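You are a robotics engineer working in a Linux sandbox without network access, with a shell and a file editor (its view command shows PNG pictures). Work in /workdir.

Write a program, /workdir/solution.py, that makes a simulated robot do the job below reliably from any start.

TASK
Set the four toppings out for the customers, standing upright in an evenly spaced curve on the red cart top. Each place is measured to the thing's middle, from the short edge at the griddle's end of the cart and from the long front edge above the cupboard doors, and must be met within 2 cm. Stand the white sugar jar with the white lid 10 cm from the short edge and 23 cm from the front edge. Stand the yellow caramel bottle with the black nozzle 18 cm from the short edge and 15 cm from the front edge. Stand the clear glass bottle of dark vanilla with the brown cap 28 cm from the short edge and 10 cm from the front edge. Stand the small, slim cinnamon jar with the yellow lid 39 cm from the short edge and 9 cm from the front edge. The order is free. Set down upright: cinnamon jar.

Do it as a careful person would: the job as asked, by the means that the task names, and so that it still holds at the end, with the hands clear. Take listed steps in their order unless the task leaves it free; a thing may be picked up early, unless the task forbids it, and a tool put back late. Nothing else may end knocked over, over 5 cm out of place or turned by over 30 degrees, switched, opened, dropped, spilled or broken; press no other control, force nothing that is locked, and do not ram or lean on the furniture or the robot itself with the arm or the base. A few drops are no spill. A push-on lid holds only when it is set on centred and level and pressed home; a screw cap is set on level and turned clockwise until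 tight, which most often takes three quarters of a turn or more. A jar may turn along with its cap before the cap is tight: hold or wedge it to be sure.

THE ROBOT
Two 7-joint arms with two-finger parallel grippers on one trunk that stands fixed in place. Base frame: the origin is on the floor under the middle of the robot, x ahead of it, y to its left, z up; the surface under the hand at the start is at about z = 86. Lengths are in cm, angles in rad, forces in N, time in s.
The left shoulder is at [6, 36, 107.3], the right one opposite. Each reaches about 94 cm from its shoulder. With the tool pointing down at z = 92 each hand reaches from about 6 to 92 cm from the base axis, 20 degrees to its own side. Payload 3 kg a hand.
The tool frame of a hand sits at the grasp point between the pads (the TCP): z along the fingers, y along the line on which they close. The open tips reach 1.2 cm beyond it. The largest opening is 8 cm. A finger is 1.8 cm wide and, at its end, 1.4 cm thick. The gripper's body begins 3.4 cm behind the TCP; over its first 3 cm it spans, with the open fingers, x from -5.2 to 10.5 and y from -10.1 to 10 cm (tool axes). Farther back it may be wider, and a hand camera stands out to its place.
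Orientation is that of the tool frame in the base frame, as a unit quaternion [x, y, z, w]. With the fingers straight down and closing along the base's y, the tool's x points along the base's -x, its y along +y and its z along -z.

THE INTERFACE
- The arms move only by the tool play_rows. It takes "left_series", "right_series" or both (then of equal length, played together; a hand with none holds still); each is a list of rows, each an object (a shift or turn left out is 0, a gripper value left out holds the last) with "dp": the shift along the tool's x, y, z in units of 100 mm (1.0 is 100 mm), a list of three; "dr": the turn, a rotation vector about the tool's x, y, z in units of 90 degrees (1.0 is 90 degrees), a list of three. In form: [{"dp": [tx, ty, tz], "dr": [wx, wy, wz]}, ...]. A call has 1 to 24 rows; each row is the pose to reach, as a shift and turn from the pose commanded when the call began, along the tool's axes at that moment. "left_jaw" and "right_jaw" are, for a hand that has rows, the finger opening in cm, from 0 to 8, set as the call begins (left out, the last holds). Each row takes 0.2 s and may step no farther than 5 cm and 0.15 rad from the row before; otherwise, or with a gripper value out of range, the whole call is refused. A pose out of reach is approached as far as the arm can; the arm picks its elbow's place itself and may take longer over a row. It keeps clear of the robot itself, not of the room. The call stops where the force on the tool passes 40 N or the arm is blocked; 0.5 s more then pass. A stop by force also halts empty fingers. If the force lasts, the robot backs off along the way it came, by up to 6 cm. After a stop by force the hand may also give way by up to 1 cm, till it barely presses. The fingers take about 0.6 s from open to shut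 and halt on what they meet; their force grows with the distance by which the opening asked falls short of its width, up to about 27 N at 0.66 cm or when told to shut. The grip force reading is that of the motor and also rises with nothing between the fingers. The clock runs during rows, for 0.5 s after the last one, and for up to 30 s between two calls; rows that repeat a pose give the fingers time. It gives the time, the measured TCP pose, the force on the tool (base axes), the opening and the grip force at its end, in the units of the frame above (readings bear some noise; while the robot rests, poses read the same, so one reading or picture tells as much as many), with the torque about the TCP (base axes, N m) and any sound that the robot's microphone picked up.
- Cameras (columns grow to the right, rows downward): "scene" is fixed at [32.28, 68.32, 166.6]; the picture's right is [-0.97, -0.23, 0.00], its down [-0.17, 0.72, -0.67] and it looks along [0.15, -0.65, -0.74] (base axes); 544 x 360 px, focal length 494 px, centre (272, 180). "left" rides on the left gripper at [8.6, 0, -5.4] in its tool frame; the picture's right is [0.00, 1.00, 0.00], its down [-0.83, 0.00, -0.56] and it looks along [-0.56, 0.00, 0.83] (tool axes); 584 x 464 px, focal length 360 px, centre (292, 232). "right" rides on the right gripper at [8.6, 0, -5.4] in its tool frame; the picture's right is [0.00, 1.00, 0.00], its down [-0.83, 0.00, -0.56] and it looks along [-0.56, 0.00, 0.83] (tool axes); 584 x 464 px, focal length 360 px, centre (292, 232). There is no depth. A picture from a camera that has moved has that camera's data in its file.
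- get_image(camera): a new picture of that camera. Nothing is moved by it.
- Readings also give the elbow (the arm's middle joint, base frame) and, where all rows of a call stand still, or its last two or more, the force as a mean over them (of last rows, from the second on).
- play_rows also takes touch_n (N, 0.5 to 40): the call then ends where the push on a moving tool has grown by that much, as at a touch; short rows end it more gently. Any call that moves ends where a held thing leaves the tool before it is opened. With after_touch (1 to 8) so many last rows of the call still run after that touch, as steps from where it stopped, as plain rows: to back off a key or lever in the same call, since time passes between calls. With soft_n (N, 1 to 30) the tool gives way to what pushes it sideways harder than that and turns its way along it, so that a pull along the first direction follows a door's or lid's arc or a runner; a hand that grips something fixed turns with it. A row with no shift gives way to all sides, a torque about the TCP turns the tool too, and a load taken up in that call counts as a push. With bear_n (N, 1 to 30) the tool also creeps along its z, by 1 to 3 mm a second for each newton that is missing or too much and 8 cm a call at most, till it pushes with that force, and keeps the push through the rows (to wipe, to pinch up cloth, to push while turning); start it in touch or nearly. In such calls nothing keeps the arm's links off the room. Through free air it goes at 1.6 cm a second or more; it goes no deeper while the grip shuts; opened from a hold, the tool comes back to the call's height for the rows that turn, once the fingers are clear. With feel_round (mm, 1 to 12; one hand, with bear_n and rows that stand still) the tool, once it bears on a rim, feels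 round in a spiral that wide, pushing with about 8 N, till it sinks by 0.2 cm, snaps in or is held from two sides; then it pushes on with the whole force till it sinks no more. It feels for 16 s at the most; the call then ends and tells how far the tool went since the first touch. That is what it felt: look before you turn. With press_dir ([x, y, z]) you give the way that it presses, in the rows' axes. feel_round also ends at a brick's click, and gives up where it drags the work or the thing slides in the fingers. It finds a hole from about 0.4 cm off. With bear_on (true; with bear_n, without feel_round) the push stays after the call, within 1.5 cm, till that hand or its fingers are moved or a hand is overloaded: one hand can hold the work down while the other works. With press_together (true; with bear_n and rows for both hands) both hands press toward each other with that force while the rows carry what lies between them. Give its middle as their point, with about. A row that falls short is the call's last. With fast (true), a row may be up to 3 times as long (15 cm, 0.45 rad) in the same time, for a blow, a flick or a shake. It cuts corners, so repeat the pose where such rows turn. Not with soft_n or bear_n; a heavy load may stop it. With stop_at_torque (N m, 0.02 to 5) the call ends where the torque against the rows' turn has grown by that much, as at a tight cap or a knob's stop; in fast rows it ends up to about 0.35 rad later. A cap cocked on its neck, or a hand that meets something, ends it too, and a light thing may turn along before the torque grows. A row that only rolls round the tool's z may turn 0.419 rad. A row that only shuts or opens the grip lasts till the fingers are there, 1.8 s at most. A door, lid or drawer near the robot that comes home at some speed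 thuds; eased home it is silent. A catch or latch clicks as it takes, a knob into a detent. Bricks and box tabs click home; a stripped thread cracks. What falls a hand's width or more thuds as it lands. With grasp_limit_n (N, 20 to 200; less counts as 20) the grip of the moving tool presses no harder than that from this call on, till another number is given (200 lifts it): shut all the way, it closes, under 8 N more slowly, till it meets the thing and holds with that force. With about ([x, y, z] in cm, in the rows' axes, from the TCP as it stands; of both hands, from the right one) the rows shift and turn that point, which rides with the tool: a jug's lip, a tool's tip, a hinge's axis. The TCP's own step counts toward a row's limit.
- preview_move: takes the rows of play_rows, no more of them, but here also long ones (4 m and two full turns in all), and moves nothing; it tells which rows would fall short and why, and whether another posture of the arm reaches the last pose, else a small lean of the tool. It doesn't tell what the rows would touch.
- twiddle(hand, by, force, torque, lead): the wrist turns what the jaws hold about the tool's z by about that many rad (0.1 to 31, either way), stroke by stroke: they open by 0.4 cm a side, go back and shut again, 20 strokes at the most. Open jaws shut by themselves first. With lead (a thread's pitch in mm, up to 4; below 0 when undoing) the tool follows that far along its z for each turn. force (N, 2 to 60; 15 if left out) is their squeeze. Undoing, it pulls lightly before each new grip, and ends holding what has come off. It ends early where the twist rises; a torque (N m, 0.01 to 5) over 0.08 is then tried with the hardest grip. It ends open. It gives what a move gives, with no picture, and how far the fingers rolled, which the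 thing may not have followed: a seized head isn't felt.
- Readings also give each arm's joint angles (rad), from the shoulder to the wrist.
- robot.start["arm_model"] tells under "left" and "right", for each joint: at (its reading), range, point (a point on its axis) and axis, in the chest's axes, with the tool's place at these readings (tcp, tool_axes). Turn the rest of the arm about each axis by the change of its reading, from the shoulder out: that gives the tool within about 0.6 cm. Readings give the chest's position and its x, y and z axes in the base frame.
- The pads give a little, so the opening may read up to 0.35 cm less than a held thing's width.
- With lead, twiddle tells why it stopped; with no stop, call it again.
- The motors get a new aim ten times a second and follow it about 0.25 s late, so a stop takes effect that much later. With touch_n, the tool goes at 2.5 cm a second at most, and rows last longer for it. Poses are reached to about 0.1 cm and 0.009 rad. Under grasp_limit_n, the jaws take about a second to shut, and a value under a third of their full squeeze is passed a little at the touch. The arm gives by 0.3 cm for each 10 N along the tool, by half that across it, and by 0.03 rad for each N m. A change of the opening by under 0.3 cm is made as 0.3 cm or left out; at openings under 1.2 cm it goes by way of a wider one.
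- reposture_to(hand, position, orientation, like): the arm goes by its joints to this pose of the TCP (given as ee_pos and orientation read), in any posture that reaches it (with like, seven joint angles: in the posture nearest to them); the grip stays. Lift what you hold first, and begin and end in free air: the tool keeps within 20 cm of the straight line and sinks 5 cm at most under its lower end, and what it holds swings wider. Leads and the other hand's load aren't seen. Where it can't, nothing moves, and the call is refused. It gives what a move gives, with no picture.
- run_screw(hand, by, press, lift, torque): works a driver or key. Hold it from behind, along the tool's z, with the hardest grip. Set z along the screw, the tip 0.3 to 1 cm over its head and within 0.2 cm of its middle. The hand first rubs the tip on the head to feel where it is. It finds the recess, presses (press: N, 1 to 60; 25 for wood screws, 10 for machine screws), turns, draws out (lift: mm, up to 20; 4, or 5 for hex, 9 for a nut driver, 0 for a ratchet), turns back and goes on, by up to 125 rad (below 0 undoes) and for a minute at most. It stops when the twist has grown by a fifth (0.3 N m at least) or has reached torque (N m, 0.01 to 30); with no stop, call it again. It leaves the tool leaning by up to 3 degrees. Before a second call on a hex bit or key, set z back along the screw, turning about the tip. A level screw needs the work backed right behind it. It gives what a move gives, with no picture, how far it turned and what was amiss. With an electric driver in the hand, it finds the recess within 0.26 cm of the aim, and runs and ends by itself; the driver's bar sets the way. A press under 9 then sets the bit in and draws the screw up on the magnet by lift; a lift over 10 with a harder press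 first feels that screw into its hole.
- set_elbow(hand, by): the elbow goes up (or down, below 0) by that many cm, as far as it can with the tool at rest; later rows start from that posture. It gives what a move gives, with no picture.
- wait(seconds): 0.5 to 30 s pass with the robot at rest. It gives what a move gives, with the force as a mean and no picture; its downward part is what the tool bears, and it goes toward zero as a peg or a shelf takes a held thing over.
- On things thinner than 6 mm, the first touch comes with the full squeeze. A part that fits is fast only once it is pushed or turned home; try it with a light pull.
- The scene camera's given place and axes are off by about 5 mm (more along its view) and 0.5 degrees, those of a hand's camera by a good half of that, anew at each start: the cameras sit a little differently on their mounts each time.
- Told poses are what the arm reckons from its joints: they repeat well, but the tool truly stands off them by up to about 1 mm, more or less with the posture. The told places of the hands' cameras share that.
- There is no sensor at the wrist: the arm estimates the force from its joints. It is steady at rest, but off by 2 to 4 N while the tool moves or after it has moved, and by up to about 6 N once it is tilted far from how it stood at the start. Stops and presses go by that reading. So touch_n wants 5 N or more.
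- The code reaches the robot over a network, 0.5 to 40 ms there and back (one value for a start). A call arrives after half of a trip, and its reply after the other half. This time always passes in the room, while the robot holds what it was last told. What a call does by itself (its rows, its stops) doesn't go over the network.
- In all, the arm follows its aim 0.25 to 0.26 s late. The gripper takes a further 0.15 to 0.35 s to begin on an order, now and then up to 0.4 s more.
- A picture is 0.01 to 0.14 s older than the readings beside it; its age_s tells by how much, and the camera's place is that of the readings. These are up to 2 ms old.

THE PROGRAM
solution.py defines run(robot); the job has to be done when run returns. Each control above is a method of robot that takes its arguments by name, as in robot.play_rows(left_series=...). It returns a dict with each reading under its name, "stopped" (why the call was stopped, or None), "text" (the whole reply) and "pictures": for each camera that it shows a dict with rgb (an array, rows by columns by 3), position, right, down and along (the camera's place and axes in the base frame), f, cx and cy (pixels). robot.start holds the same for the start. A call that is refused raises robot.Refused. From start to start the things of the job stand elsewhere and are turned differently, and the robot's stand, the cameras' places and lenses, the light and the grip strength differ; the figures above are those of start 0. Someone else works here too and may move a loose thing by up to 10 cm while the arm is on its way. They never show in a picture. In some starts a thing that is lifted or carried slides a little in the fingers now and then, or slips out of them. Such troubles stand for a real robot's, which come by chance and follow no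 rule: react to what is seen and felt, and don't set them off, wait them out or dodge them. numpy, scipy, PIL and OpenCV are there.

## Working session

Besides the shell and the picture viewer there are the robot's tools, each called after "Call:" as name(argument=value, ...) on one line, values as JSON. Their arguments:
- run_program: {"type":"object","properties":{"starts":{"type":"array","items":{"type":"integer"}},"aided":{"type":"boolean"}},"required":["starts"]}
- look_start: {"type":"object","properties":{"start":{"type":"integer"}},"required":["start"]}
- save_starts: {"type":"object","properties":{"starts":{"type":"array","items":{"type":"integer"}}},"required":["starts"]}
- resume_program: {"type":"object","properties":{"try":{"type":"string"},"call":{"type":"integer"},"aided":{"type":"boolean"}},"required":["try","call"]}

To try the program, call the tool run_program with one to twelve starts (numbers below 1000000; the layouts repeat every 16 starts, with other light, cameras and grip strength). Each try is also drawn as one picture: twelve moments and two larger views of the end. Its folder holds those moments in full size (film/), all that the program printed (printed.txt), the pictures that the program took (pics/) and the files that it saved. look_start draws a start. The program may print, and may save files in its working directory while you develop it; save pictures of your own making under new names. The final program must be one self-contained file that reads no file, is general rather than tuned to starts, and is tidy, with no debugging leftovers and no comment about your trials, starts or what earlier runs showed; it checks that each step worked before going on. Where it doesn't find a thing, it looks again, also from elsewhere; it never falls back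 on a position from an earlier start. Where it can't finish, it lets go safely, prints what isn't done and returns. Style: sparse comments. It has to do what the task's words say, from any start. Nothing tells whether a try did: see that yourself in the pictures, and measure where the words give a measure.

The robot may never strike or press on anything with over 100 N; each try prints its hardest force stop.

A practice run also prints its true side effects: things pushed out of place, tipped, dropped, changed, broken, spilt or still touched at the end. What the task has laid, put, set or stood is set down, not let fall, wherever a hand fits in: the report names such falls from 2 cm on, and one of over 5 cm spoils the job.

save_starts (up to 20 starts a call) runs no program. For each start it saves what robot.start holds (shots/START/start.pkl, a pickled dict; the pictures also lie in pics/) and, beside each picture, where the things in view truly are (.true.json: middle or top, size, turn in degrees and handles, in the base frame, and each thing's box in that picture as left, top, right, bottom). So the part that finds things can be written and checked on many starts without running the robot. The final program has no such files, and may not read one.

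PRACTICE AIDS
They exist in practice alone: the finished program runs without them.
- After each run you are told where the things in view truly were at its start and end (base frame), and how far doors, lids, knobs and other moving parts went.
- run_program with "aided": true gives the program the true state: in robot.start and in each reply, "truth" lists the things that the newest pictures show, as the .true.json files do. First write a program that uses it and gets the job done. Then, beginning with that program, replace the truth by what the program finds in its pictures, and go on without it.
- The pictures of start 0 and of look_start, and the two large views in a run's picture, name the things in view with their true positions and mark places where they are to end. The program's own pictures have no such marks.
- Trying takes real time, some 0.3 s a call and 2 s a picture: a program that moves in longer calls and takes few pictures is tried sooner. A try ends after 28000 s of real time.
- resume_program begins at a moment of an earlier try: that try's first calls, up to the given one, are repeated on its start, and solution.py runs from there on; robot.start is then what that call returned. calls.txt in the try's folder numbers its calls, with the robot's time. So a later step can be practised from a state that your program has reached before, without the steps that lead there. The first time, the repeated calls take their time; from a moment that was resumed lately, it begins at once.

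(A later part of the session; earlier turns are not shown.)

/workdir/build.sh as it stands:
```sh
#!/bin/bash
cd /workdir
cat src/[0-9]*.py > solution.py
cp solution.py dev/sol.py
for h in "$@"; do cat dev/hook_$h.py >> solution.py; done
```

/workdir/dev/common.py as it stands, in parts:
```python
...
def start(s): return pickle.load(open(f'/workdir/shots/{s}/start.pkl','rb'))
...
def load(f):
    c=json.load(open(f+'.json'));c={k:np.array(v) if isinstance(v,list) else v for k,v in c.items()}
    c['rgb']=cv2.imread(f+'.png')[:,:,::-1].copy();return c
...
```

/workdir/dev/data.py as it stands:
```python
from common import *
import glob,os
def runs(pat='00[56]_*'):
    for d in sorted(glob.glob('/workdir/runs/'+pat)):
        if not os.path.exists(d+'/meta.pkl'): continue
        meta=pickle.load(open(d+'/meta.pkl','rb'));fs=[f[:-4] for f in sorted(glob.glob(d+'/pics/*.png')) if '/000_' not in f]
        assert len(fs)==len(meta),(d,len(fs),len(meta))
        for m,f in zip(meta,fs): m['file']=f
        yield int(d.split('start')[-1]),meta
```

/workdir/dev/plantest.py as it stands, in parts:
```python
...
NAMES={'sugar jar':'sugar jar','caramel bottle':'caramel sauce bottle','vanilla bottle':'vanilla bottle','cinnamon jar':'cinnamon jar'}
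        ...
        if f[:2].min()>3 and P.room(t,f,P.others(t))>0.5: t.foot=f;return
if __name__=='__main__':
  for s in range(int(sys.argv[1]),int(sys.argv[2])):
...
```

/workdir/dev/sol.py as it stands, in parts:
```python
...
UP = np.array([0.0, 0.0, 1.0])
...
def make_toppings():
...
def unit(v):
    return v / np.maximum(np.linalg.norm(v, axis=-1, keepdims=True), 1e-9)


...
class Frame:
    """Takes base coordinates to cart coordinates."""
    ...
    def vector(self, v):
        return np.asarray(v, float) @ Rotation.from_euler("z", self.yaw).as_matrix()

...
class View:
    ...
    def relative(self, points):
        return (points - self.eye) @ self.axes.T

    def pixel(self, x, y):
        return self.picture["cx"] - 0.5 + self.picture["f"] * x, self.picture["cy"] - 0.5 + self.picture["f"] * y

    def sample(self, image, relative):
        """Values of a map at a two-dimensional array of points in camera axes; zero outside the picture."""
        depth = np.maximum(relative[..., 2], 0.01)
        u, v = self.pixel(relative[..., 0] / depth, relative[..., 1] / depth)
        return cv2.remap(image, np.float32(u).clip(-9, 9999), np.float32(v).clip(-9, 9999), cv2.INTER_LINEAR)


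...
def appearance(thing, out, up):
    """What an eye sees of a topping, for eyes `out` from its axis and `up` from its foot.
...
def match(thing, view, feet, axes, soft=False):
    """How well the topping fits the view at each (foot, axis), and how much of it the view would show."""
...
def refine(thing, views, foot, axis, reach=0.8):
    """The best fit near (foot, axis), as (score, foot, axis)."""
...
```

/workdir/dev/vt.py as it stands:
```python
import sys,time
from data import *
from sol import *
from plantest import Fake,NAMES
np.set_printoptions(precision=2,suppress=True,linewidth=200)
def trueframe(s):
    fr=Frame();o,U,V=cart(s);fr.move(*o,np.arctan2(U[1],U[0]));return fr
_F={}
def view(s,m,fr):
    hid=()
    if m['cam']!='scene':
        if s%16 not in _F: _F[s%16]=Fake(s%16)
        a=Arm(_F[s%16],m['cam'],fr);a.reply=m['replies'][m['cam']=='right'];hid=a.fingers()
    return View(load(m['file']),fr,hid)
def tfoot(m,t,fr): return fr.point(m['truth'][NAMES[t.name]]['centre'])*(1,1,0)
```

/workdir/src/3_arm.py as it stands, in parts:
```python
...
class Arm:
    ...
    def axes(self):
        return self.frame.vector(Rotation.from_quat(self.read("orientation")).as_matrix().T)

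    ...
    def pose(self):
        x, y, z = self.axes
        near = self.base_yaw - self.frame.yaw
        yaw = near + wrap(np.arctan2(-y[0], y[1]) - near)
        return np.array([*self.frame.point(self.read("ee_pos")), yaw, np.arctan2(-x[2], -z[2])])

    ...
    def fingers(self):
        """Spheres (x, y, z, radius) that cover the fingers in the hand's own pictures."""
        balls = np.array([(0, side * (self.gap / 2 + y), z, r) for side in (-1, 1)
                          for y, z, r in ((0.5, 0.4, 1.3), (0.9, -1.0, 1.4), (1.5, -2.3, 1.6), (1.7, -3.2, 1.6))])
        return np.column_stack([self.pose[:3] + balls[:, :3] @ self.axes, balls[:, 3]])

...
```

View /workdir/dev/o.png

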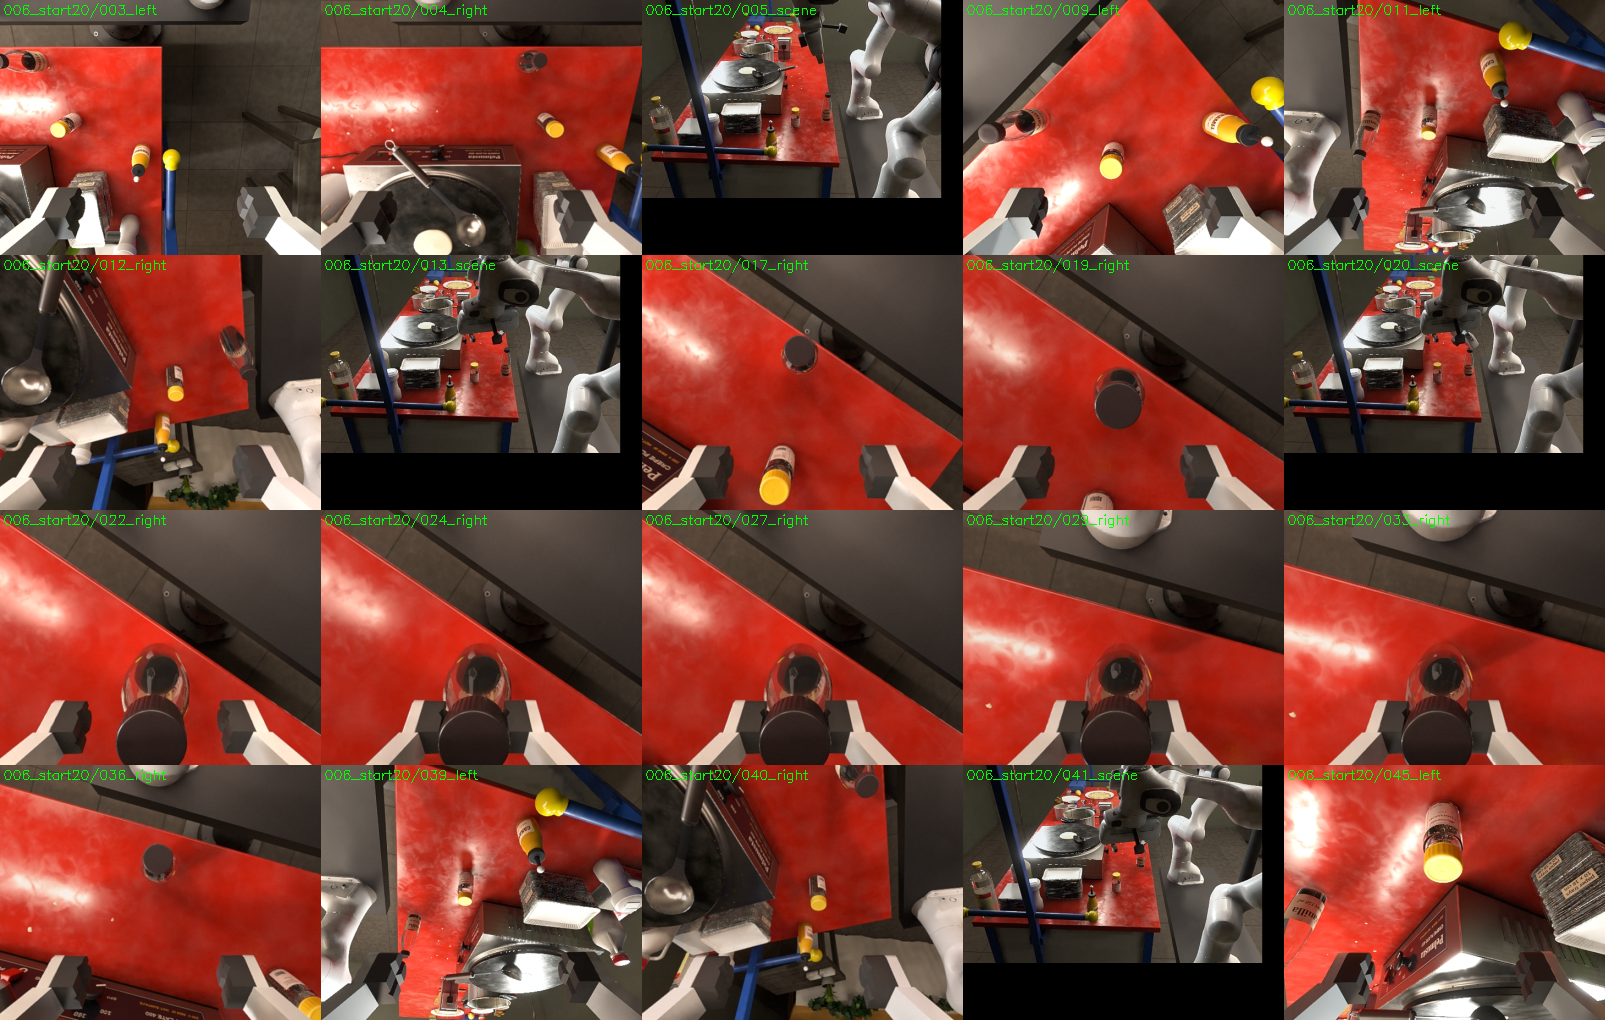

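```bash
cd /workdir && ./build.sh && cat > dev/v3.py <<'E'
from vt import *
T={t.name:t for t in make_toppings()}
rows={}
for s,meta in runs():
    tf=trueframe(s)
    for m in meta:
        tag,_,name=m['tag'].partition(' ')
        if tag not in('look','ready','at','done') or m['cam']=='scene': continue
        t=T[name]
        if NAMES[name] not in m['fresh']: print('notfresh',s,m['tag'])
        v=view(s,m,tf);tr=tfoot(m,t,tf)
        a=Arm(_F[s%16],m['cam'],tf) if False else None
        sc,f,_=refine(t,[v],tr+(0.5,-0.4,0),UP,1.5)
        r=m['replies'][m['cam']=='right'];ax=tf.vector(Rotation.from_quat(r[m['cam']+'_orientation']).as_matrix().T)
        y=ax[1];x=np.cross(y,UP);tilt=np.degrees(np.arctan2(-ax[0][2],-ax[2][2]))
        # score of wrong spots
        w=max(refine(t,[v],tr+d*np.array([np.cos(k),np.sin(k),0]),UP,1.5)[0] for k in np.arange(0,6.2,1.05) for d in (4.5,))
        sh=match(t,v,tr[None],UP)[1][0]
        rows.setdefault((name[:3],tag),[]).append(f'{s}:{tilt:.0f} {sc:.2f}/{w:.2f} s{sh:.1f} {(f-tr)@x:+.1f},{(f-tr)@y:+.1f}')
for k in sorted(rows): print(k,' | '.join(rows[k]))
E
cd dev && time python v3.py
```

```text
('car', 'at') 0:-45 0.50/0.03 s0.9 -0.1,-0.1 | 0:-45 0.46/0.00 s0.9 -0.1,+0.1 | 1:-45 0.40/0.02 s1.0 +0.1,+0.2 | 2:-45 0.38/0.02 s0.9 +0.1,+0.1 | 19:-45 0.40/0.03 s1.0 -0.0,-0.0 | 20:-45 0.40/0.02 s0.9 +0.0,+0.1 | 22:-45 0.40/0.00 s0.9 -0.1,-0.0 | 23:-45 0.40/0.02 s0.9 +0.1,+0.1 | 25:-45 0.46/0.01 s1.0 -0.0,+0.3 | 27:-45 0.40/0.00 s0.9 +0.1,+0.0 | 30:-45 0.35/0.02 s1.0 +0.4,+0.0
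('car', 'done') 0:-45 0.51/0.04 s1.0 -0.0,-0.1 | 1:-45 0.51/0.00 s1.0 +0.1,+0.1 | 2:-45 0.47/0.02 s1.0 +0.1,+0.0 | 19:-45 0.51/0.02 s1.0 -0.0,-0.0 | 20:-45 0.51/0.00 s1.0 +0.1,+0.0 | 22:-45 0.42/0.06 s1.0 -0.3,-0.2 | 23:-45 0.53/0.00 s1.0 +0.0,+0.1 | 25:-45 0.47/0.05 s1.0 -0.1,+0.2 | 27:-45 0.44/0.00 s1.0 +0.0,+0.2 | 30:-45 0.53/0.00 s1.0 +0.4,+0.0
('car', 'look') 0:-45 0.55/0.03 s1.0 +0.0,-0.2 | 0:-45 0.53/0.00 s1.0 -0.0,+0.0 | 1:-45 0.50/0.04 s1.0 +0.2,+0.1 | 2:-45 0.51/0.02 s1.0 +0.2,+0.2 | 19:-45 0.53/0.04 s1.0 +0.1,+0.1 | 20:-45 0.50/0.04 s1.0 -0.0,-0.1 | 22:-45 0.42/0.00 s1.0 -0.3,-0.0 | 23:-45 0.53/0.04 s1.0 +0.0,+0.1 | 25:-45 0.43/0.00 s1.0 +0.0,+0.3 | 27:-45 0.41/0.00 s1.0 +0.1,+0.2 | 30:-45 0.51/0.06 s1.0 +0.4,+0.1
('car', 'ready') 0:-45 0.62/0.05 s1.0 -0.0,-0.1 | 0:-45 0.65/0.00 s1.0 -0.0,+0.1 | 1:-45 0.57/0.04 s1.0 +0.1,+0.1 | 2:-45 0.62/0.01 s1.0 +0.1,+0.1 | 19:-45 0.60/0.02 s1.0 +0.0,+0.0 | 20:-45 0.58/0.03 s1.0 +0.0,+0.0 | 22:-45 0.55/0.01 s1.0 -0.1,+0.0 | 23:-45 0.62/0.02 s1.0 +0.0,+0.1 | 25:-45 0.60/0.00 s1.0 -0.0,+0.3 | 27:-45 0.54/0.02 s1.0 +0.2,+0.1 | 30:-45 0.62/0.03 s1.0 +0.4,+0.1
('cin', 'at') 0:-0 0.49/0.16 s1.0 +0.2,+0.0 | 0:-0 0.49/0.18 s1.0 +0.2,+0.0 | 1:-30 0.36/0.07 s0.9 -0.4,+0.1 | 2:15 0.40/0.13 s1.0 +0.9,+0.0 | 19:-15 0.40/0.10 s1.0 +0.4,-0.1 | 20:15 0.22/0.05 s1.0 +0.2,+0.2 | 22:15 0.35/0.16 s1.0 -0.1,+0.0 | 23:-0 0.44/0.18 s1.0 -0.0,+0.0 | 25:15 0.27/0.12 s1.0 -0.1,-0.0 | 27:-0 0.33/0.15 s1.0 +0.3,+0.2 | 30:-0 0.33/0.13 s1.0 +0.1,-0.1
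('cin', 'done') 0:-0 0.54/0.02 s1.0 -0.1,-0.0 | 1:-30 0.57/0.04 s1.0 +0.1,+0.2 | 2:15 0.54/0.26 s1.0 +0.3,+0.2 | 19:-15 0.59/0.00 s1.0 +0.0,-0.1 | 20:15 0.57/0.05 s1.0 -0.3,+0.1 | 22:15 0.52/0.09 s1.0 -0.4,-0.1 | 23:-0 0.51/0.13 s1.0 +0.0,+0.1 | 25:15 0.50/0.02 s1.0 -0.4,-0.1 | 27:0 0.45/0.00 s1.0 -0.1,+0.2 | 30:-0 0.45/0.02 s1.0 +0.4,+0.1
('cin', 'look') 0:0 0.55/0.10 s1.0 +0.0,-0.1 | 0:-0 0.55/0.08 s1.0 -0.1,-0.1 | 1:-30 0.56/0.00 s1.0 +0.2,+0.2 | 2:15 0.54/0.18 s1.0 +0.4,+0.1 | 19:-15 0.59/0.00 s1.0 +0.3,-0.0 | 20:15 0.53/0.04 s1.0 -0.0,+0.0 | 22:15 0.55/0.07 s1.0 -0.4,-0.1 | 23:-0 0.52/0.14 s1.0 +0.0,+0.1 | 25:15 0.48/0.14 s1.0 -0.5,-0.2 | 27:-0 0.51/0.05 s1.0 -0.1,+0.3 | 30:-0 0.48/0.15 s1.0 +0.6,-0.1
('cin', 'ready') 0:-0 0.53/0.19 s1.0 +0.1,-0.0 | 0:-0 0.52/0.21 s1.0 -0.0,+0.0 | 1:-30 0.48/0.00 s1.0 +0.1,+0.1 | 2:15 0.47/0.19 s1.0 +0.5,+0.1 | 19:-15 0.48/0.05 s1.0 +0.3,-0.0 | 20:15 0.23/0.09 s1.0 +0.4,+0.0 | 22:15 0.45/0.12 s1.0 -0.1,-0.1 | 23:-0 0.50/0.20 s1.0 +0.0,+0.0 | 25:15 0.44/0.18 s1.0 -0.6,-0.1 | 27:-0 0.45/0.17 s1.0 +0.0,+0.3 | 30:0 0.47/0.25 s1.0 +0.6,+0.0
('sug', 'at') 0:-0 0.25/0.13 s0.6 +0.0,+0.0 | 1:0 0.21/0.14 s0.6 -0.1,+0.3 | 2:-24 0.10/0.12 s0.6 +0.3,-0.1 | 19:-12 0.18/0.17 s0.6 +2.4,+0.0 | 20:12 0.28/0.14 s0.8 +0.1,+0.1 | 22:-24 0.14/0.18 s0.6 +0.2,-0.2 | 23:-12 0.01/0.07 s0.7 +1.2,+1.0 | 25:-35 0.22/0.18 s0.6 +0.2,+0.7 | 27:-24 0.15/0.13 s0.6 +0.2,+0.5 | 30:-12 0.08/0.08 s0.6 +2.4,+0.2
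('sug', 'done') 0:0 0.77/0.18 s1.0 -0.1,-0.1 | 1:-0 0.63/0.15 s1.0 -0.2,+0.2 | 2:-24 0.46/0.14 s1.0 +0.1,+0.1 | 19:-12 0.71/0.22 s1.0 +0.3,-0.2 | 20:12 0.46/0.16 s1.0 -0.3,+0.1 | 22:-24 0.69/0.14 s1.0 -0.2,-0.2 | 23:-12 0.74/0.17 s1.0 -0.1,+0.1 | 25:-35 0.86/0.18 s1.0 -0.1,+0.3 | 27:-24 0.58/0.13 s1.0 -0.1,+0.3 | 30:-12 0.71/0.20 s1.0 +0.1,+0.2
('sug', 'look') 0:0 0.64/0.21 s1.0 -0.1,-0.0 | 1:0 0.59/0.15 s1.0 -0.2,+0.2 | 2:-24 0.45/0.16 s1.0 +0.0,-0.1 | 19:-12 0.67/0.24 s1.0 +0.4,-0.2 | 20:12 0.49/0.14 s1.0 -0.1,+0.0 | 22:-24 0.72/0.10 s1.0 -0.2,-0.1 | 23:-12 0.69/0.21 s1.0 -0.0,+0.2 | 25:-35 0.83/0.23 s1.0 -0.0,+0.2 | 27:-24 0.74/0.13 s1.0 -0.2,+0.3 | 30:-12 0.63/0.19 s1.0 +0.1,+0.2
('sug', 'ready') 0:-0 0.47/0.11 s1.0 -0.2,+0.0 | 1:0 0.43/0.10 s1.0 -0.1,+0.3 | 2:-24 0.38/0.19 s1.0 +0.1,+0.1 | 19:-12 0.66/0.19 s1.0 +0.3,-0.2 | 20:12 0.40/0.16 s1.0 -0.0,+0.1 | 22:-24 0.61/0.20 s1.0 -0.2,+0.0 | 23:-12 0.46/0.16 s1.0 +0.1,+0.2 | 25:-35 0.46/0.12 s1.0 -0.1,+0.2 | 27:-24 0.47/0.16 s1.0 -0.1,+0.3 | 30:-12 0.57/0.16 s1.0 +0.2,+0.2
('van', 'at') 0:0 0.48/0.22 s1.0 -0.0,+0.3 | 1:-30 0.37/0.14 s1.0 +0.2,+0.2 | 2:-0 0.39/0.24 s1.0 +0.5,+0.2 | 19:-0 0.48/0.23 s1.0 +0.0,-0.4 | 19:-0 0.44/0.26 s1.0 +0.0,-0.4 | 20:-30 0.41/0.17 s1.0 +0.1,-0.1 | 20:-30 0.38/0.19 s1.0 +0.1,-0.3 | 22:15 0.32/0.28 s1.0 +0.5,-0.2 | 23:30 0.41/0.31 s1.0 +0.6,+0.0 | 25:15 0.31/0.30 s1.0 +1.5,-0.2 | 27:0 0.39/0.24 s1.0 +0.2,-0.2 | 30:-0 0.24/0.25 s1.0 +0.9,+0.1 | 30:-0 0.38/0.23 s1.0 +1.0,-0.4
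('van', 'done') 0:-0 0.57/0.19 s1.0 -0.4,+0.3 | 1:-30 0.65/0.00 s1.0 +0.2,+0.3 | 2:0 0.54/0.20 s1.0 +0.2,+0.1 | 19:-0 0.53/0.22 s1.0 -0.1,-0.5 | 20:-30 0.62/0.18 s1.0 +0.0,-0.3 | 20:-30 0.57/0.03 s1.0 +0.1,-0.2 | 22:15 0.10/0.20 s1.0 +0.5,+0.1 | 23:30 0.60/0.25 s1.0 +0.1,-0.0 | 25:15 0.29/0.29 s1.0 -0.3,-0.1 | 27:0 0.50/0.17 s1.0 +0.1,-0.3 | 30:-0 0.45/0.29 s1.0 +0.4,+0.0 | 30:-0 0.53/0.18 s1.0 +0.4,-0.2
('van', 'look') 0:-0 0.60/0.22 s1.0 -0.5,+0.2 | 1:-30 0.67/0.19 s1.0 +0.2,+0.3 | 2:0 0.52/0.16 s1.0 +0.3,+0.2 | 19:-0 0.51/0.21 s1.0 -0.1,-0.4 | 19:-0 0.50/0.21 s1.0 +0.0,-0.4 | 20:-30 0.55/0.20 s1.0 +0.1,-0.3 | 20:-30 0.60/0.14 s1.0 +0.0,-0.3 | 22:15 0.33/0.19 s1.0 -0.3,-0.2 | 23:30 0.46/0.23 s1.0 +0.2,-0.1 | 25:15 0.22/0.31 s1.0 +1.1,-0.0 | 27:0 0.41/0.17 s1.0 +0.2,-0.2 | 30:0 0.41/0.26 s1.0 +0.6,-0.1 | 30:-0 0.55/0.25 s1.0 +0.5,-0.3
('van', 'ready') 0:0 0.47/0.11 s1.0 -0.4,+0.2 | 1:-30 0.54/0.19 s1.0 +0.1,+0.3 | 2:-0 0.46/0.10 s1.0 +0.5,+0.1 | 19:-0 0.47/0.13 s1.0 +0.0,-0.4 | 19:0 0.45/0.11 s1.0 -0.0,-0.3 | 20:-30 0.65/0.16 s1.0 +0.2,-0.1 | 20:-30 0.56/0.15 s1.0 +0.1,-0.2 | 22:15 0.32/0.29 s1.0 -0.3,-0.1 | 23:30 0.36/0.31 s1.0 +0.7,-0.1 | 25:15 0.22/0.12 s1.0 +1.4,-0.1 | 27:-0 0.38/0.16 s1.0 +0.2,-0.2 | 30:-0 0.33/0.18 s1.0 +0.6,+0.0 | 30:-0 0.46/0.16 s1.0 +0.6,-0.3
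real	0m16.820s
user	0m16.808s
sys	0m0.196s
```

```bash
cd /workdir && cat > dev/show.py <<'E'
from vt import *
def draw(v,t,foot,axis,im,col):
    sight=v.eye-foot;up=sight@axis;tw=sight-up*axis
    o,su=appearance(t,np.array([np.linalg.norm(tw)]),np.array([up]))
    B=np.array([unit(tw),np.cross(axis,unit(tw)),axis])
    for p in o[0]:
        if p[3]>0:
            r=v.relative(foot+p[:3]@B);u,w=v.pixel(r[0]/r[2],r[1]/r[2]);cv2.circle(im,(int(round(u)),int(round(w))),1,col,-1)
def sheet(ims,cols,sc=1):
    out=[]
    for im in ims:
        c=np.zeros((464,584,3),np.uint8);c[:im.shape[0],:im.shape[1]]=im[:464,:584];out.append(cv2.resize(c,None,fx=sc,fy=sc,interpolation=cv2.INTER_AREA))
    while len(out)%cols: out.append(0*out[0])
    cv2.imwrite('/workdir/dev/o.png',np.vstack([np.hstack(out[i:i+cols]) for i in range(0,len(out),cols)]))
if __name__=='__main__':
    T={t.name:t for t in make_toppings()};ims=[]
    want=[int(x) for x in sys.argv[1].split(',')];nm=sys.argv[2];tags=sys.argv[3].split(',')
    for s,meta in runs():
        if s not in want: continue
        tf=trueframe(s)
        for m in meta:
            tag,_,name=m['tag'].partition(' ')
            if tag in tags and name.startswith(nm) and m['cam']!='scene':
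                v=view(s,m,tf);im=(255*(v.picture['rgb'][:,:,::-1]/255)**0.7).astype('uint8').copy()
                draw(v,T[name],tfoot(m,T[name],tf),UP,im,(0,255,0));cv2.putText(im,f'{s} {tag}',(5,20),0,0.7,(0,255,0),2);ims.append(im)
    sheet(ims,len(tags),float(sys.argv[4]))
E
cd dev && python show.py 22,25,30 van look,ready,at,done 0.7
```

```text
(no output)
```

View /workdir/dev/o.png

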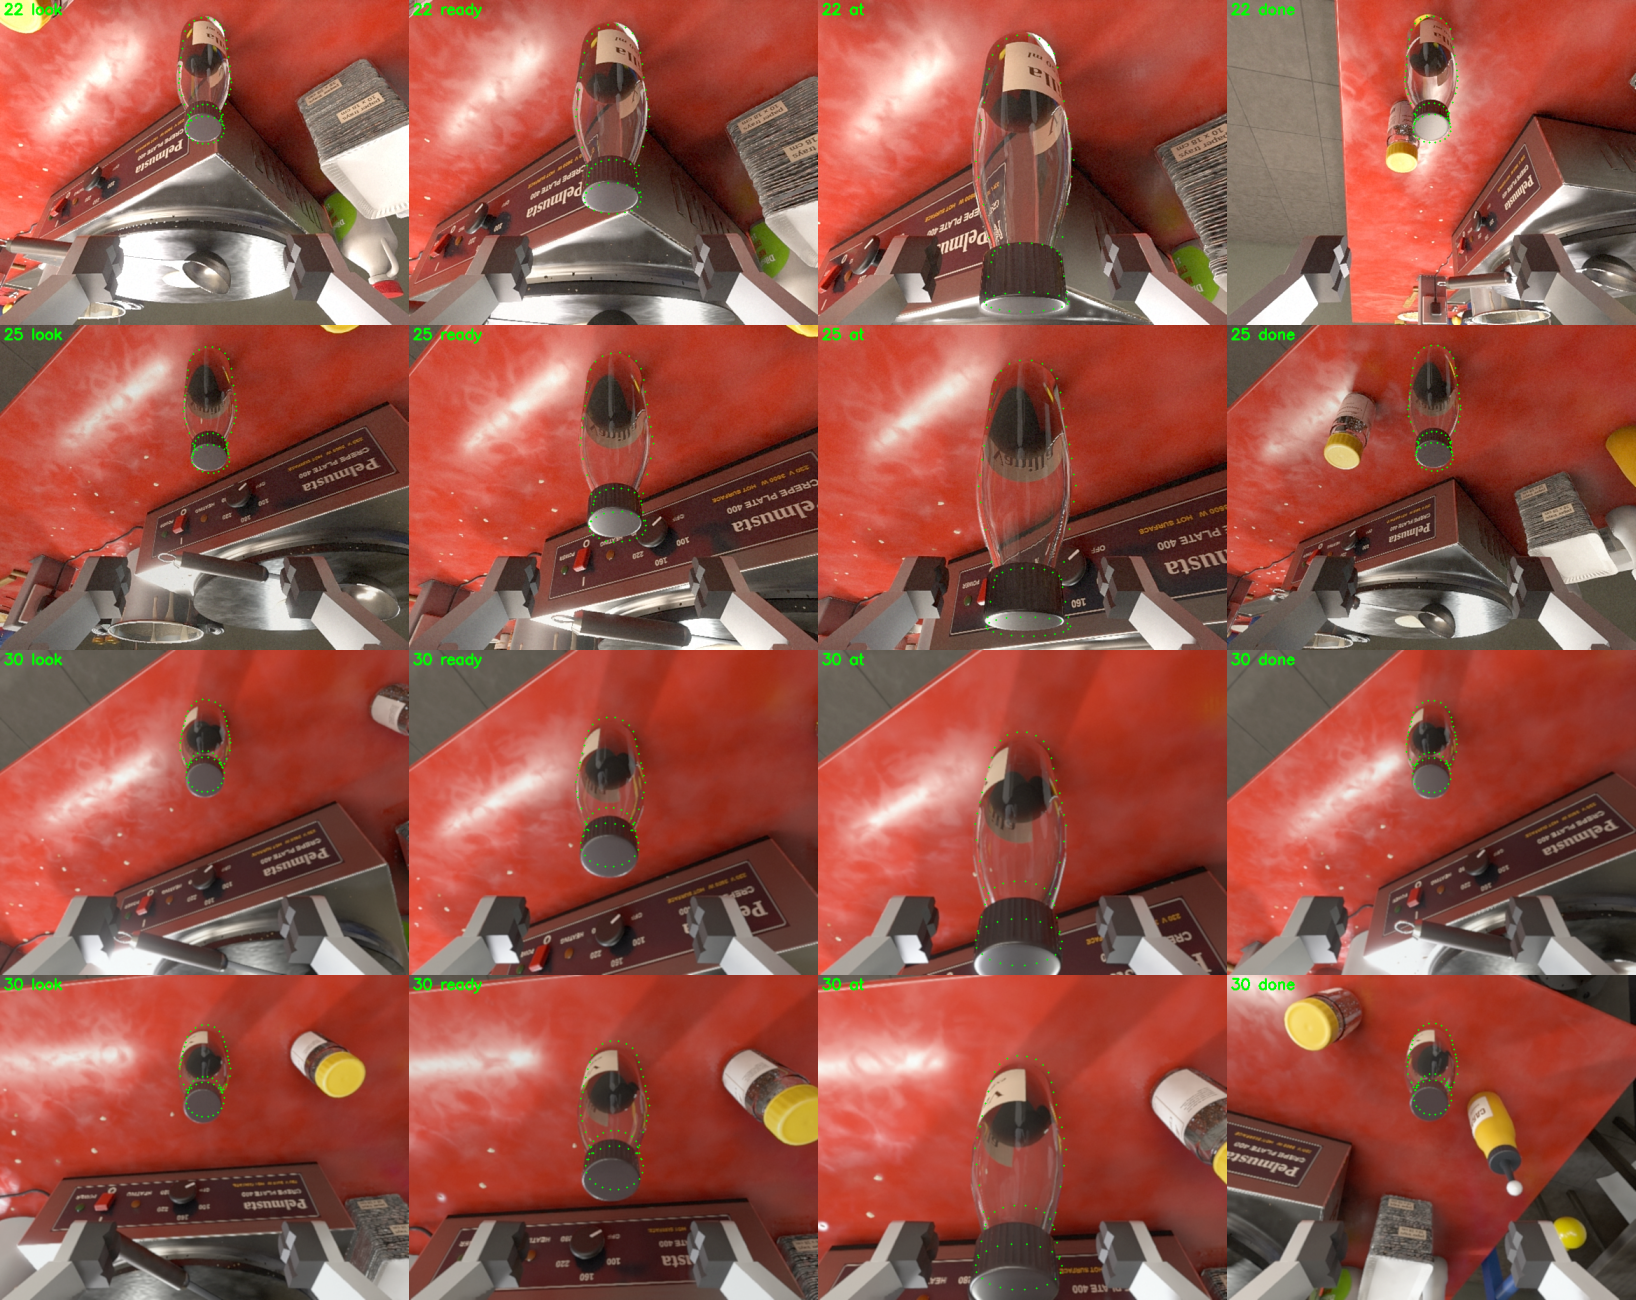

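```bash
cd /workdir
cat > dev/f1.py <<'E'
from vt import *
ims=[]
for s,meta in runs():
    if s not in (20,25,30): continue
    row=[]
    for cam in ('right',):
        L=[cv2.imread(m['file']+'.png') for m in meta if m['cam']==cam and m['replies'][cam=='right'][cam+'_finger_gap']>7.9 and not m['tag'].startswith(('at','ready'))]
        print(s,cam,len(L),[ (k,v) for k,v in load(meta[1]['file']).items() if k in('f','cx','cy')])
        im=L[0][320:464];im=(255*(im/255)**0.7).astype('uint8')
        ims.append(cv2.resize(np.hstack([im[:,30:190],im[:,394:554]]),None,fx=5,fy=5,interpolation=cv2.INTER_CUBIC)[:560])
cv2.imwrite('o.png',np.vstack(ims))
E
cd dev && python f1.py; python -c "
from common import *
for s in range(16):
    p=start(s)['pictures'];print(s,[(round(p[c]['f']),p[c]['cx'],p[c]['cy'],p[c]['rgb'].shape) for c in p])
"
```

```text
20 right 2 [('f', 359.9), ('cx', 292.0), ('cy', 232.0)]
25 right 2 [('f', 359.9), ('cx', 292.0), ('cy', 232.0)]
30 right 2 [('f', 359.9), ('cx', 292.0), ('cy', 232.0)]
0 [(494, 272.0, 180.0, (360, 544, 3)), (360, 292.0, 232.0, (464, 584, 3)), (360, 292.0, 232.0, (464, 584, 3))]
1 [(429, 272.0, 180.0, (360, 544, 3)), (360, 292.0, 232.0, (464, 584, 3)), (360, 292.0, 232.0, (464, 584, 3))]
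2 [(494, 272.0, 180.0, (360, 544, 3)), (360, 292.0, 232.0, (464, 584, 3)), (360, 292.0, 232.0, (464, 584, 3))]
3 [(494, 272.0, 180.0, (360, 544, 3)), (360, 292.0, 232.0, (464, 584, 3)), (360, 292.0, 232.0, (464, 584, 3))]
4 [(494, 272.0, 180.0, (360, 544, 3)), (360, 292.0, 232.0, (464, 584, 3)), (360, 292.0, 232.0, (464, 584, 3))]
5 [(494, 272.0, 180.0, (360, 544, 3)), (360, 292.0, 232.0, (464, 584, 3)), (360, 292.0, 232.0, (464, 584, 3))]
6 [(494, 272.0, 180.0, (360, 544, 3)), (360, 292.0, 232.0, (464, 584, 3)), (360, 292.0, 232.0, (464, 584, 3))]
7 [(494, 272.0, 180.0, (360, 544, 3)), (360, 292.0, 232.0, (464, 584, 3)), (360, 292.0, 232.0, (464, 584, 3))]
8 [(494, 272.0, 180.0, (360, 544, 3)), (360, 292.0, 232.0, (464, 584, 3)), (360, 292.0, 232.0, (464, 584, 3))]
9 [(460, 272.0, 180.0, (360, 544, 3)), (360, 292.0, 232.0, (464, 584, 3)), (360, 292.0, 232.0, (464, 584, 3))]
10 [(494, 272.0, 180.0, (360, 544, 3)), (360, 292.0, 232.0, (464, 584, 3)), (360, 292.0, 232.0, (464, 584, 3))]
11 [(494, 272.0, 180.0, (360, 544, 3)), (360, 292.0, 232.0, (464, 584, 3)), (360, 292.0, 232.0, (464, 584, 3))]
12 [(494, 272.0, 180.0, (360, 544, 3)), (360, 292.0, 232.0, (464, 584, 3)), (360, 292.0, 232.0, (464, 584, 3))]
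13 [(494, 272.0, 180.0, (360, 544, 3)), (360, 292.0, 232.0, (464, 584, 3)), (360, 292.0, 232.0, (464, 584, 3))]
14 [(392, 272.0, 180.0, (360, 544, 3)), (360, 292.0, 232.0, (464, 584, 3)), (360, 292.0, 232.0, (464, 584, 3))]
15 [(484, 272.0, 180.0, (360, 544, 3)), (360, 292.0, 232.0, (464, 584, 3)), (360, 292.0, 232.0, (464, 584, 3))]
```

View /workdir/dev/o.png

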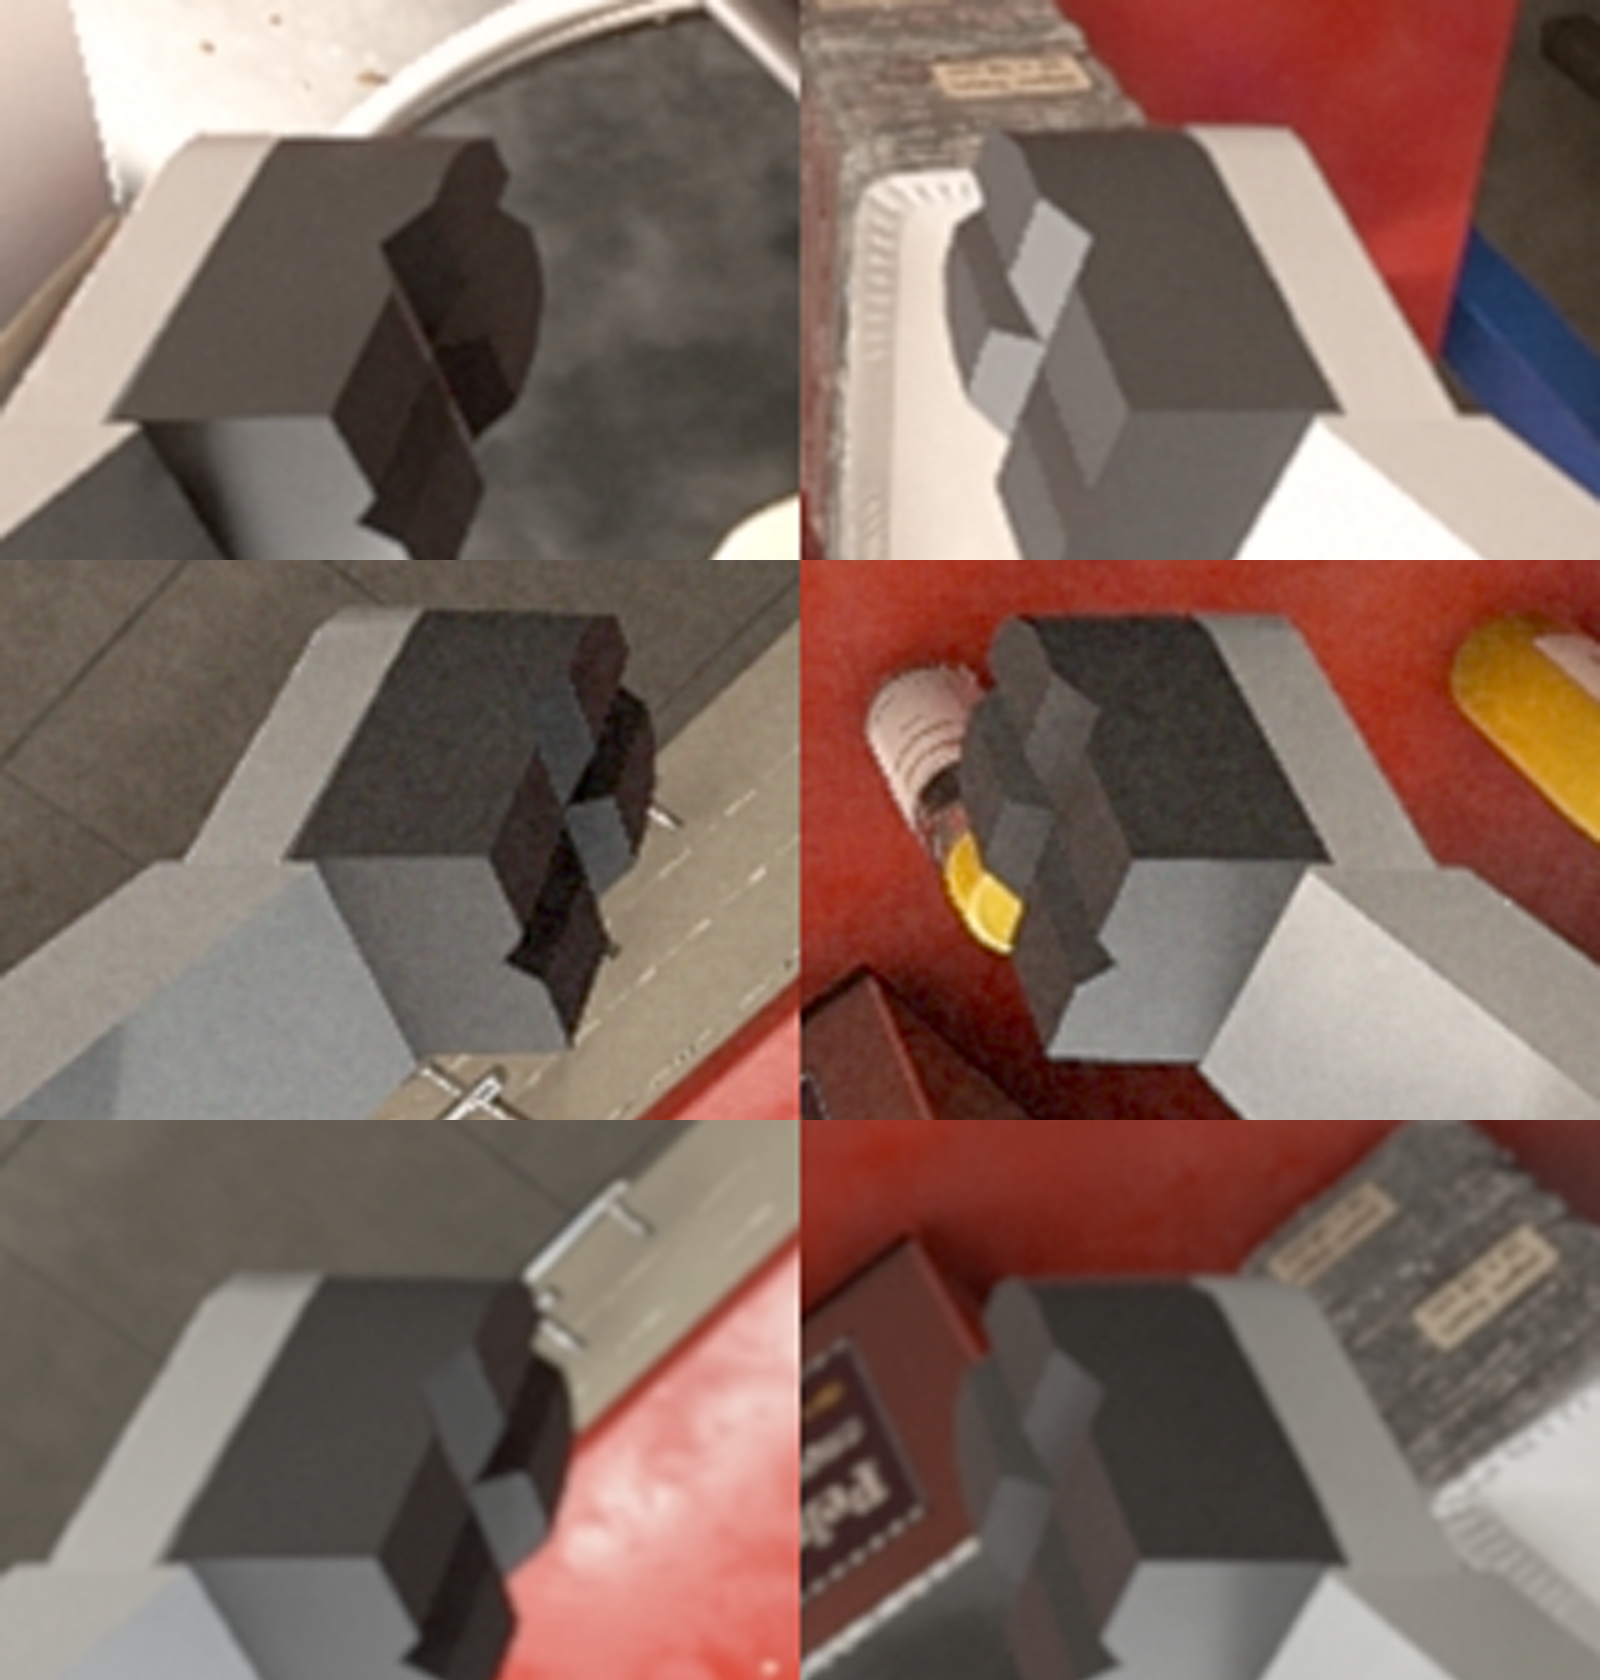

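```bash
cd /workdir && cat > dev/f2.py <<'E'
from vt import *
import vt
def edges(gap,P):
    x,ys,yo,z0,z1,xt=P
    seg=[((x,0.1,z0),(x,ys-.1,z0)),((x,ys,z0+.1),(x,ys,0.9)),((x-.05,yo,z0+.2),(x-.05,yo,0.9)),((xt,0.1,z1),(xt,yo-.1,z1))]
    pts=[];tg=[]
    for side in(-1,1):
        for a,b in seg:
            p=(np.linspace(a,b,8)+(0,gap/2,0))*(1,side,1);pts.append(p);tg.append(np.tile(p[1]-p[0],(8,1)))
    return np.vstack(pts),np.vstack(tg)
def align(v,points,tangents,soft):
    tx = tangents[..., 0] * points[..., 2] - tangents[..., 2] * points[..., 0]
    ty = tangents[..., 1] * points[..., 2] - tangents[..., 2] * points[..., 1]
    e = v.sample(v.soft_edges if soft else v.edges, points)
    return (e[..., 0] * (tx * tx - ty * ty) + e[..., 1] * 2 * tx * ty) / (tx * tx + ty * ty + 1e-6)
def cal(items,P,best=None):
    stages=((1.4,0.1,True),(0.2,0.025,False)) if best is None else ((0.08,0.02,False),)
    best=np.zeros(3) if best is None else best
    for span,step,soft in stages:
        g=np.arange(-span,span+1e-6,step);sh=best+np.stack(np.meshgrid(g,g,g),-1).reshape(-1,3);sc=0
        for v,pos,ax,gap in items:
            p,t=edges(gap,P)
            sc=sc+align(v,v.relative(pos+p@ax)-sh[:,None],t@ax@v.axes.T,soft).mean(1)/len(items)
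        best=sh[sc.argmax()]
    return best,sc.max()
def item(s,m,fr):
    v=view(s,m,fr);a=Arm(vt._F[s%16],m['cam'],fr);a.reply=m['replies'][m['cam']=='right'];return v,a.pose[:3],a.axes,a.gap
P0=[0.87,1.04,1.45,-0.65,1.17,0.7]
if __name__=='__main__':
  for s,meta in runs():
    fr=Frame()
    for cam in('left','right'):
        ms=[m for m in meta if m['cam']==cam];ms=ms[:2]+[m for m in ms if m['tag'].startswith('lift')][:2]
        print(s,cam[0],*[f'{c[0]} {c[1]:.2f} g{it[3]:.1f}|' for it in [item(s,m,fr) for m in ms] for c in [cal([it],P0)]])
E
cd dev && time python f2.py
```

```text
0 l [ 0.   -0.02 -0.17] 0.35 g8.0| [-0.12 -0.15 -0.5 ] 0.42 g8.0| [ 0.03 -0.07 -0.02] 0.39 g3.2| [-0.07 -0.07 -0.4 ] 0.54 g3.2|
0 r [-0.3   0.15 -0.15] 0.42 g8.0| [-0.25  0.23  0.48] 0.37 g8.0| [-0.3   0.25  0.38] 0.39 g2.8|
1 l [0.05 0.   0.2 ] 0.40 g8.0| [ 1.45  0.93 -1.25] 0.29 g8.0|
1 r [-0.2  -0.17  0.1 ] 0.34 g8.0| [-0.12 -0.07  0.15] 0.39 g8.0| [-0.2  -0.2  -0.32] 0.40 g3.8| [-0.05 -0.47 -1.  ] 0.53 g3.2|
2 l [ 0.08 -0.02 -0.47] 0.44 g8.0| [-0.07 -0.05 -0.52] 0.38 g8.0| [ 0.18 -0.27 -1.05] 0.41 g6.7|
2 r [ 0.05 -0.5  -0.55] 0.43 g8.0| [ 0.08 -0.32 -0.02] 0.36 g8.0| [-0.05 -0.27 -0.15] 0.36 g3.8| [-0.25 -0.72 -1.15] 0.48 g2.8|
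19 l [ 0.3  -0.27 -0.05] 0.41 g8.0| [ 0.3  -0.6  -0.72] 0.43 g8.0| [ 0.25 -0.35  0.  ] 0.42 g6.7| [ 0.1  -0.4  -0.15] 0.42 g3.9|
19 r [ 0.28 -0.1  -0.27] 0.38 g8.0| [ 0.38 -0.05  0.05] 0.38 g8.0| [ 0.43 -0.42 -1.17] 0.54 g0.0| [ 0.15 -0.4  -1.1 ] 0.51 g2.8|
20 l [-0.32 -0.27 -0.32] 0.39 g8.0| [-0.87 -0.5  -1.3 ] 0.41 g8.0| [-0.1  -0.07 -0.07] 0.43 g3.9| [ 0.15 -0.32 -0.85] 0.53 g3.2|
20 r [ 0.2  -0.02  0.33] 0.35 g8.0| [ 0.18 -0.2   0.55] 0.40 g8.0| [ 0.4  -0.5  -0.57] 0.53 g2.8| [ 0.38 -0.47 -0.57] 0.49 g2.8|
22 l [ 1.33 -0.35 -0.8 ] 0.38 g8.0| [ 0.18 -0.2  -0.47] 0.41 g8.0| [ 1.28 -0.57 -1.35] 0.30 g3.9| [-0.07 -0.22 -0.7 ] 0.50 g2.8|
22 r [ 0.3  -0.5  -0.37] 0.43 g8.0| [ 0.13 -0.22  0.53] 0.41 g8.0|
23 l [-0.32 -0.3  -0.25] 0.43 g8.0| [-0.12 -0.4  -0.62] 0.46 g8.0| [-0.05 -0.05  0.2 ] 0.44 g3.2| [-0.12 -0.12  0.3 ] 0.39 g6.5|
23 r [-0.32 -0.22 -0.67] 0.39 g8.0| [-0.02 -0.22 -0.45] 0.36 g8.0| [-0.32 -0.47 -1.17] 0.49 g3.8| [-0.1  -0.17 -0.67] 0.41 g2.8|
25 l [-0.25  0.15 -0.05] 0.40 g8.0| [ 0.48 -0.37 -1.35] 0.38 g8.0| [-0.42 -0.02 -0.35] 0.53 g3.2| [-0.2  -0.07  0.1 ] 0.36 g6.6|
25 r [ 0.18  0.2  -0.35] 0.38 g8.0| [ 0.03  0.1  -0.15] 0.40 g8.0| [ 0.08  0.1  -0.5 ] 0.37 g3.8| [ 0.13  0.05 -0.57] 0.42 g2.8|
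27 l [-1.35 -0.32 -1.07] 0.35 g8.0| [0.35 0.05 1.45] 0.42 g8.0| [ 1.43 -0.37 -0.15] 0.30 g3.9| [-0.05 -0.12  0.15] 0.50 g3.2|
27 r [ 0.15 -0.1   0.  ] 0.40 g8.0| [ 0.38 -0.07  0.2 ] 0.37 g8.0| [ 0.15 -0.22 -0.32] 0.40 g2.8|
30 l [-0.15 -0.62 -0.37] 0.39 g8.0| [-0.72  0.2   1.03] 0.34 g8.0| [-0.1  -0.4   0.13] 0.39 g3.2| [-0.12 -0.27  0.38] 0.40 g6.5|
30 r [-0.12 -0.6  -0.17] 0.43 g8.0| [ 0.1  -0.62 -0.25] 0.44 g8.0| [-0.1  -0.92 -0.82] 0.48 g2.8| [-0.07 -0.82 -0.62] 0.51 g3.8|
real	0m8.011s
user	0m7.372s
sys	0m1.149s
```

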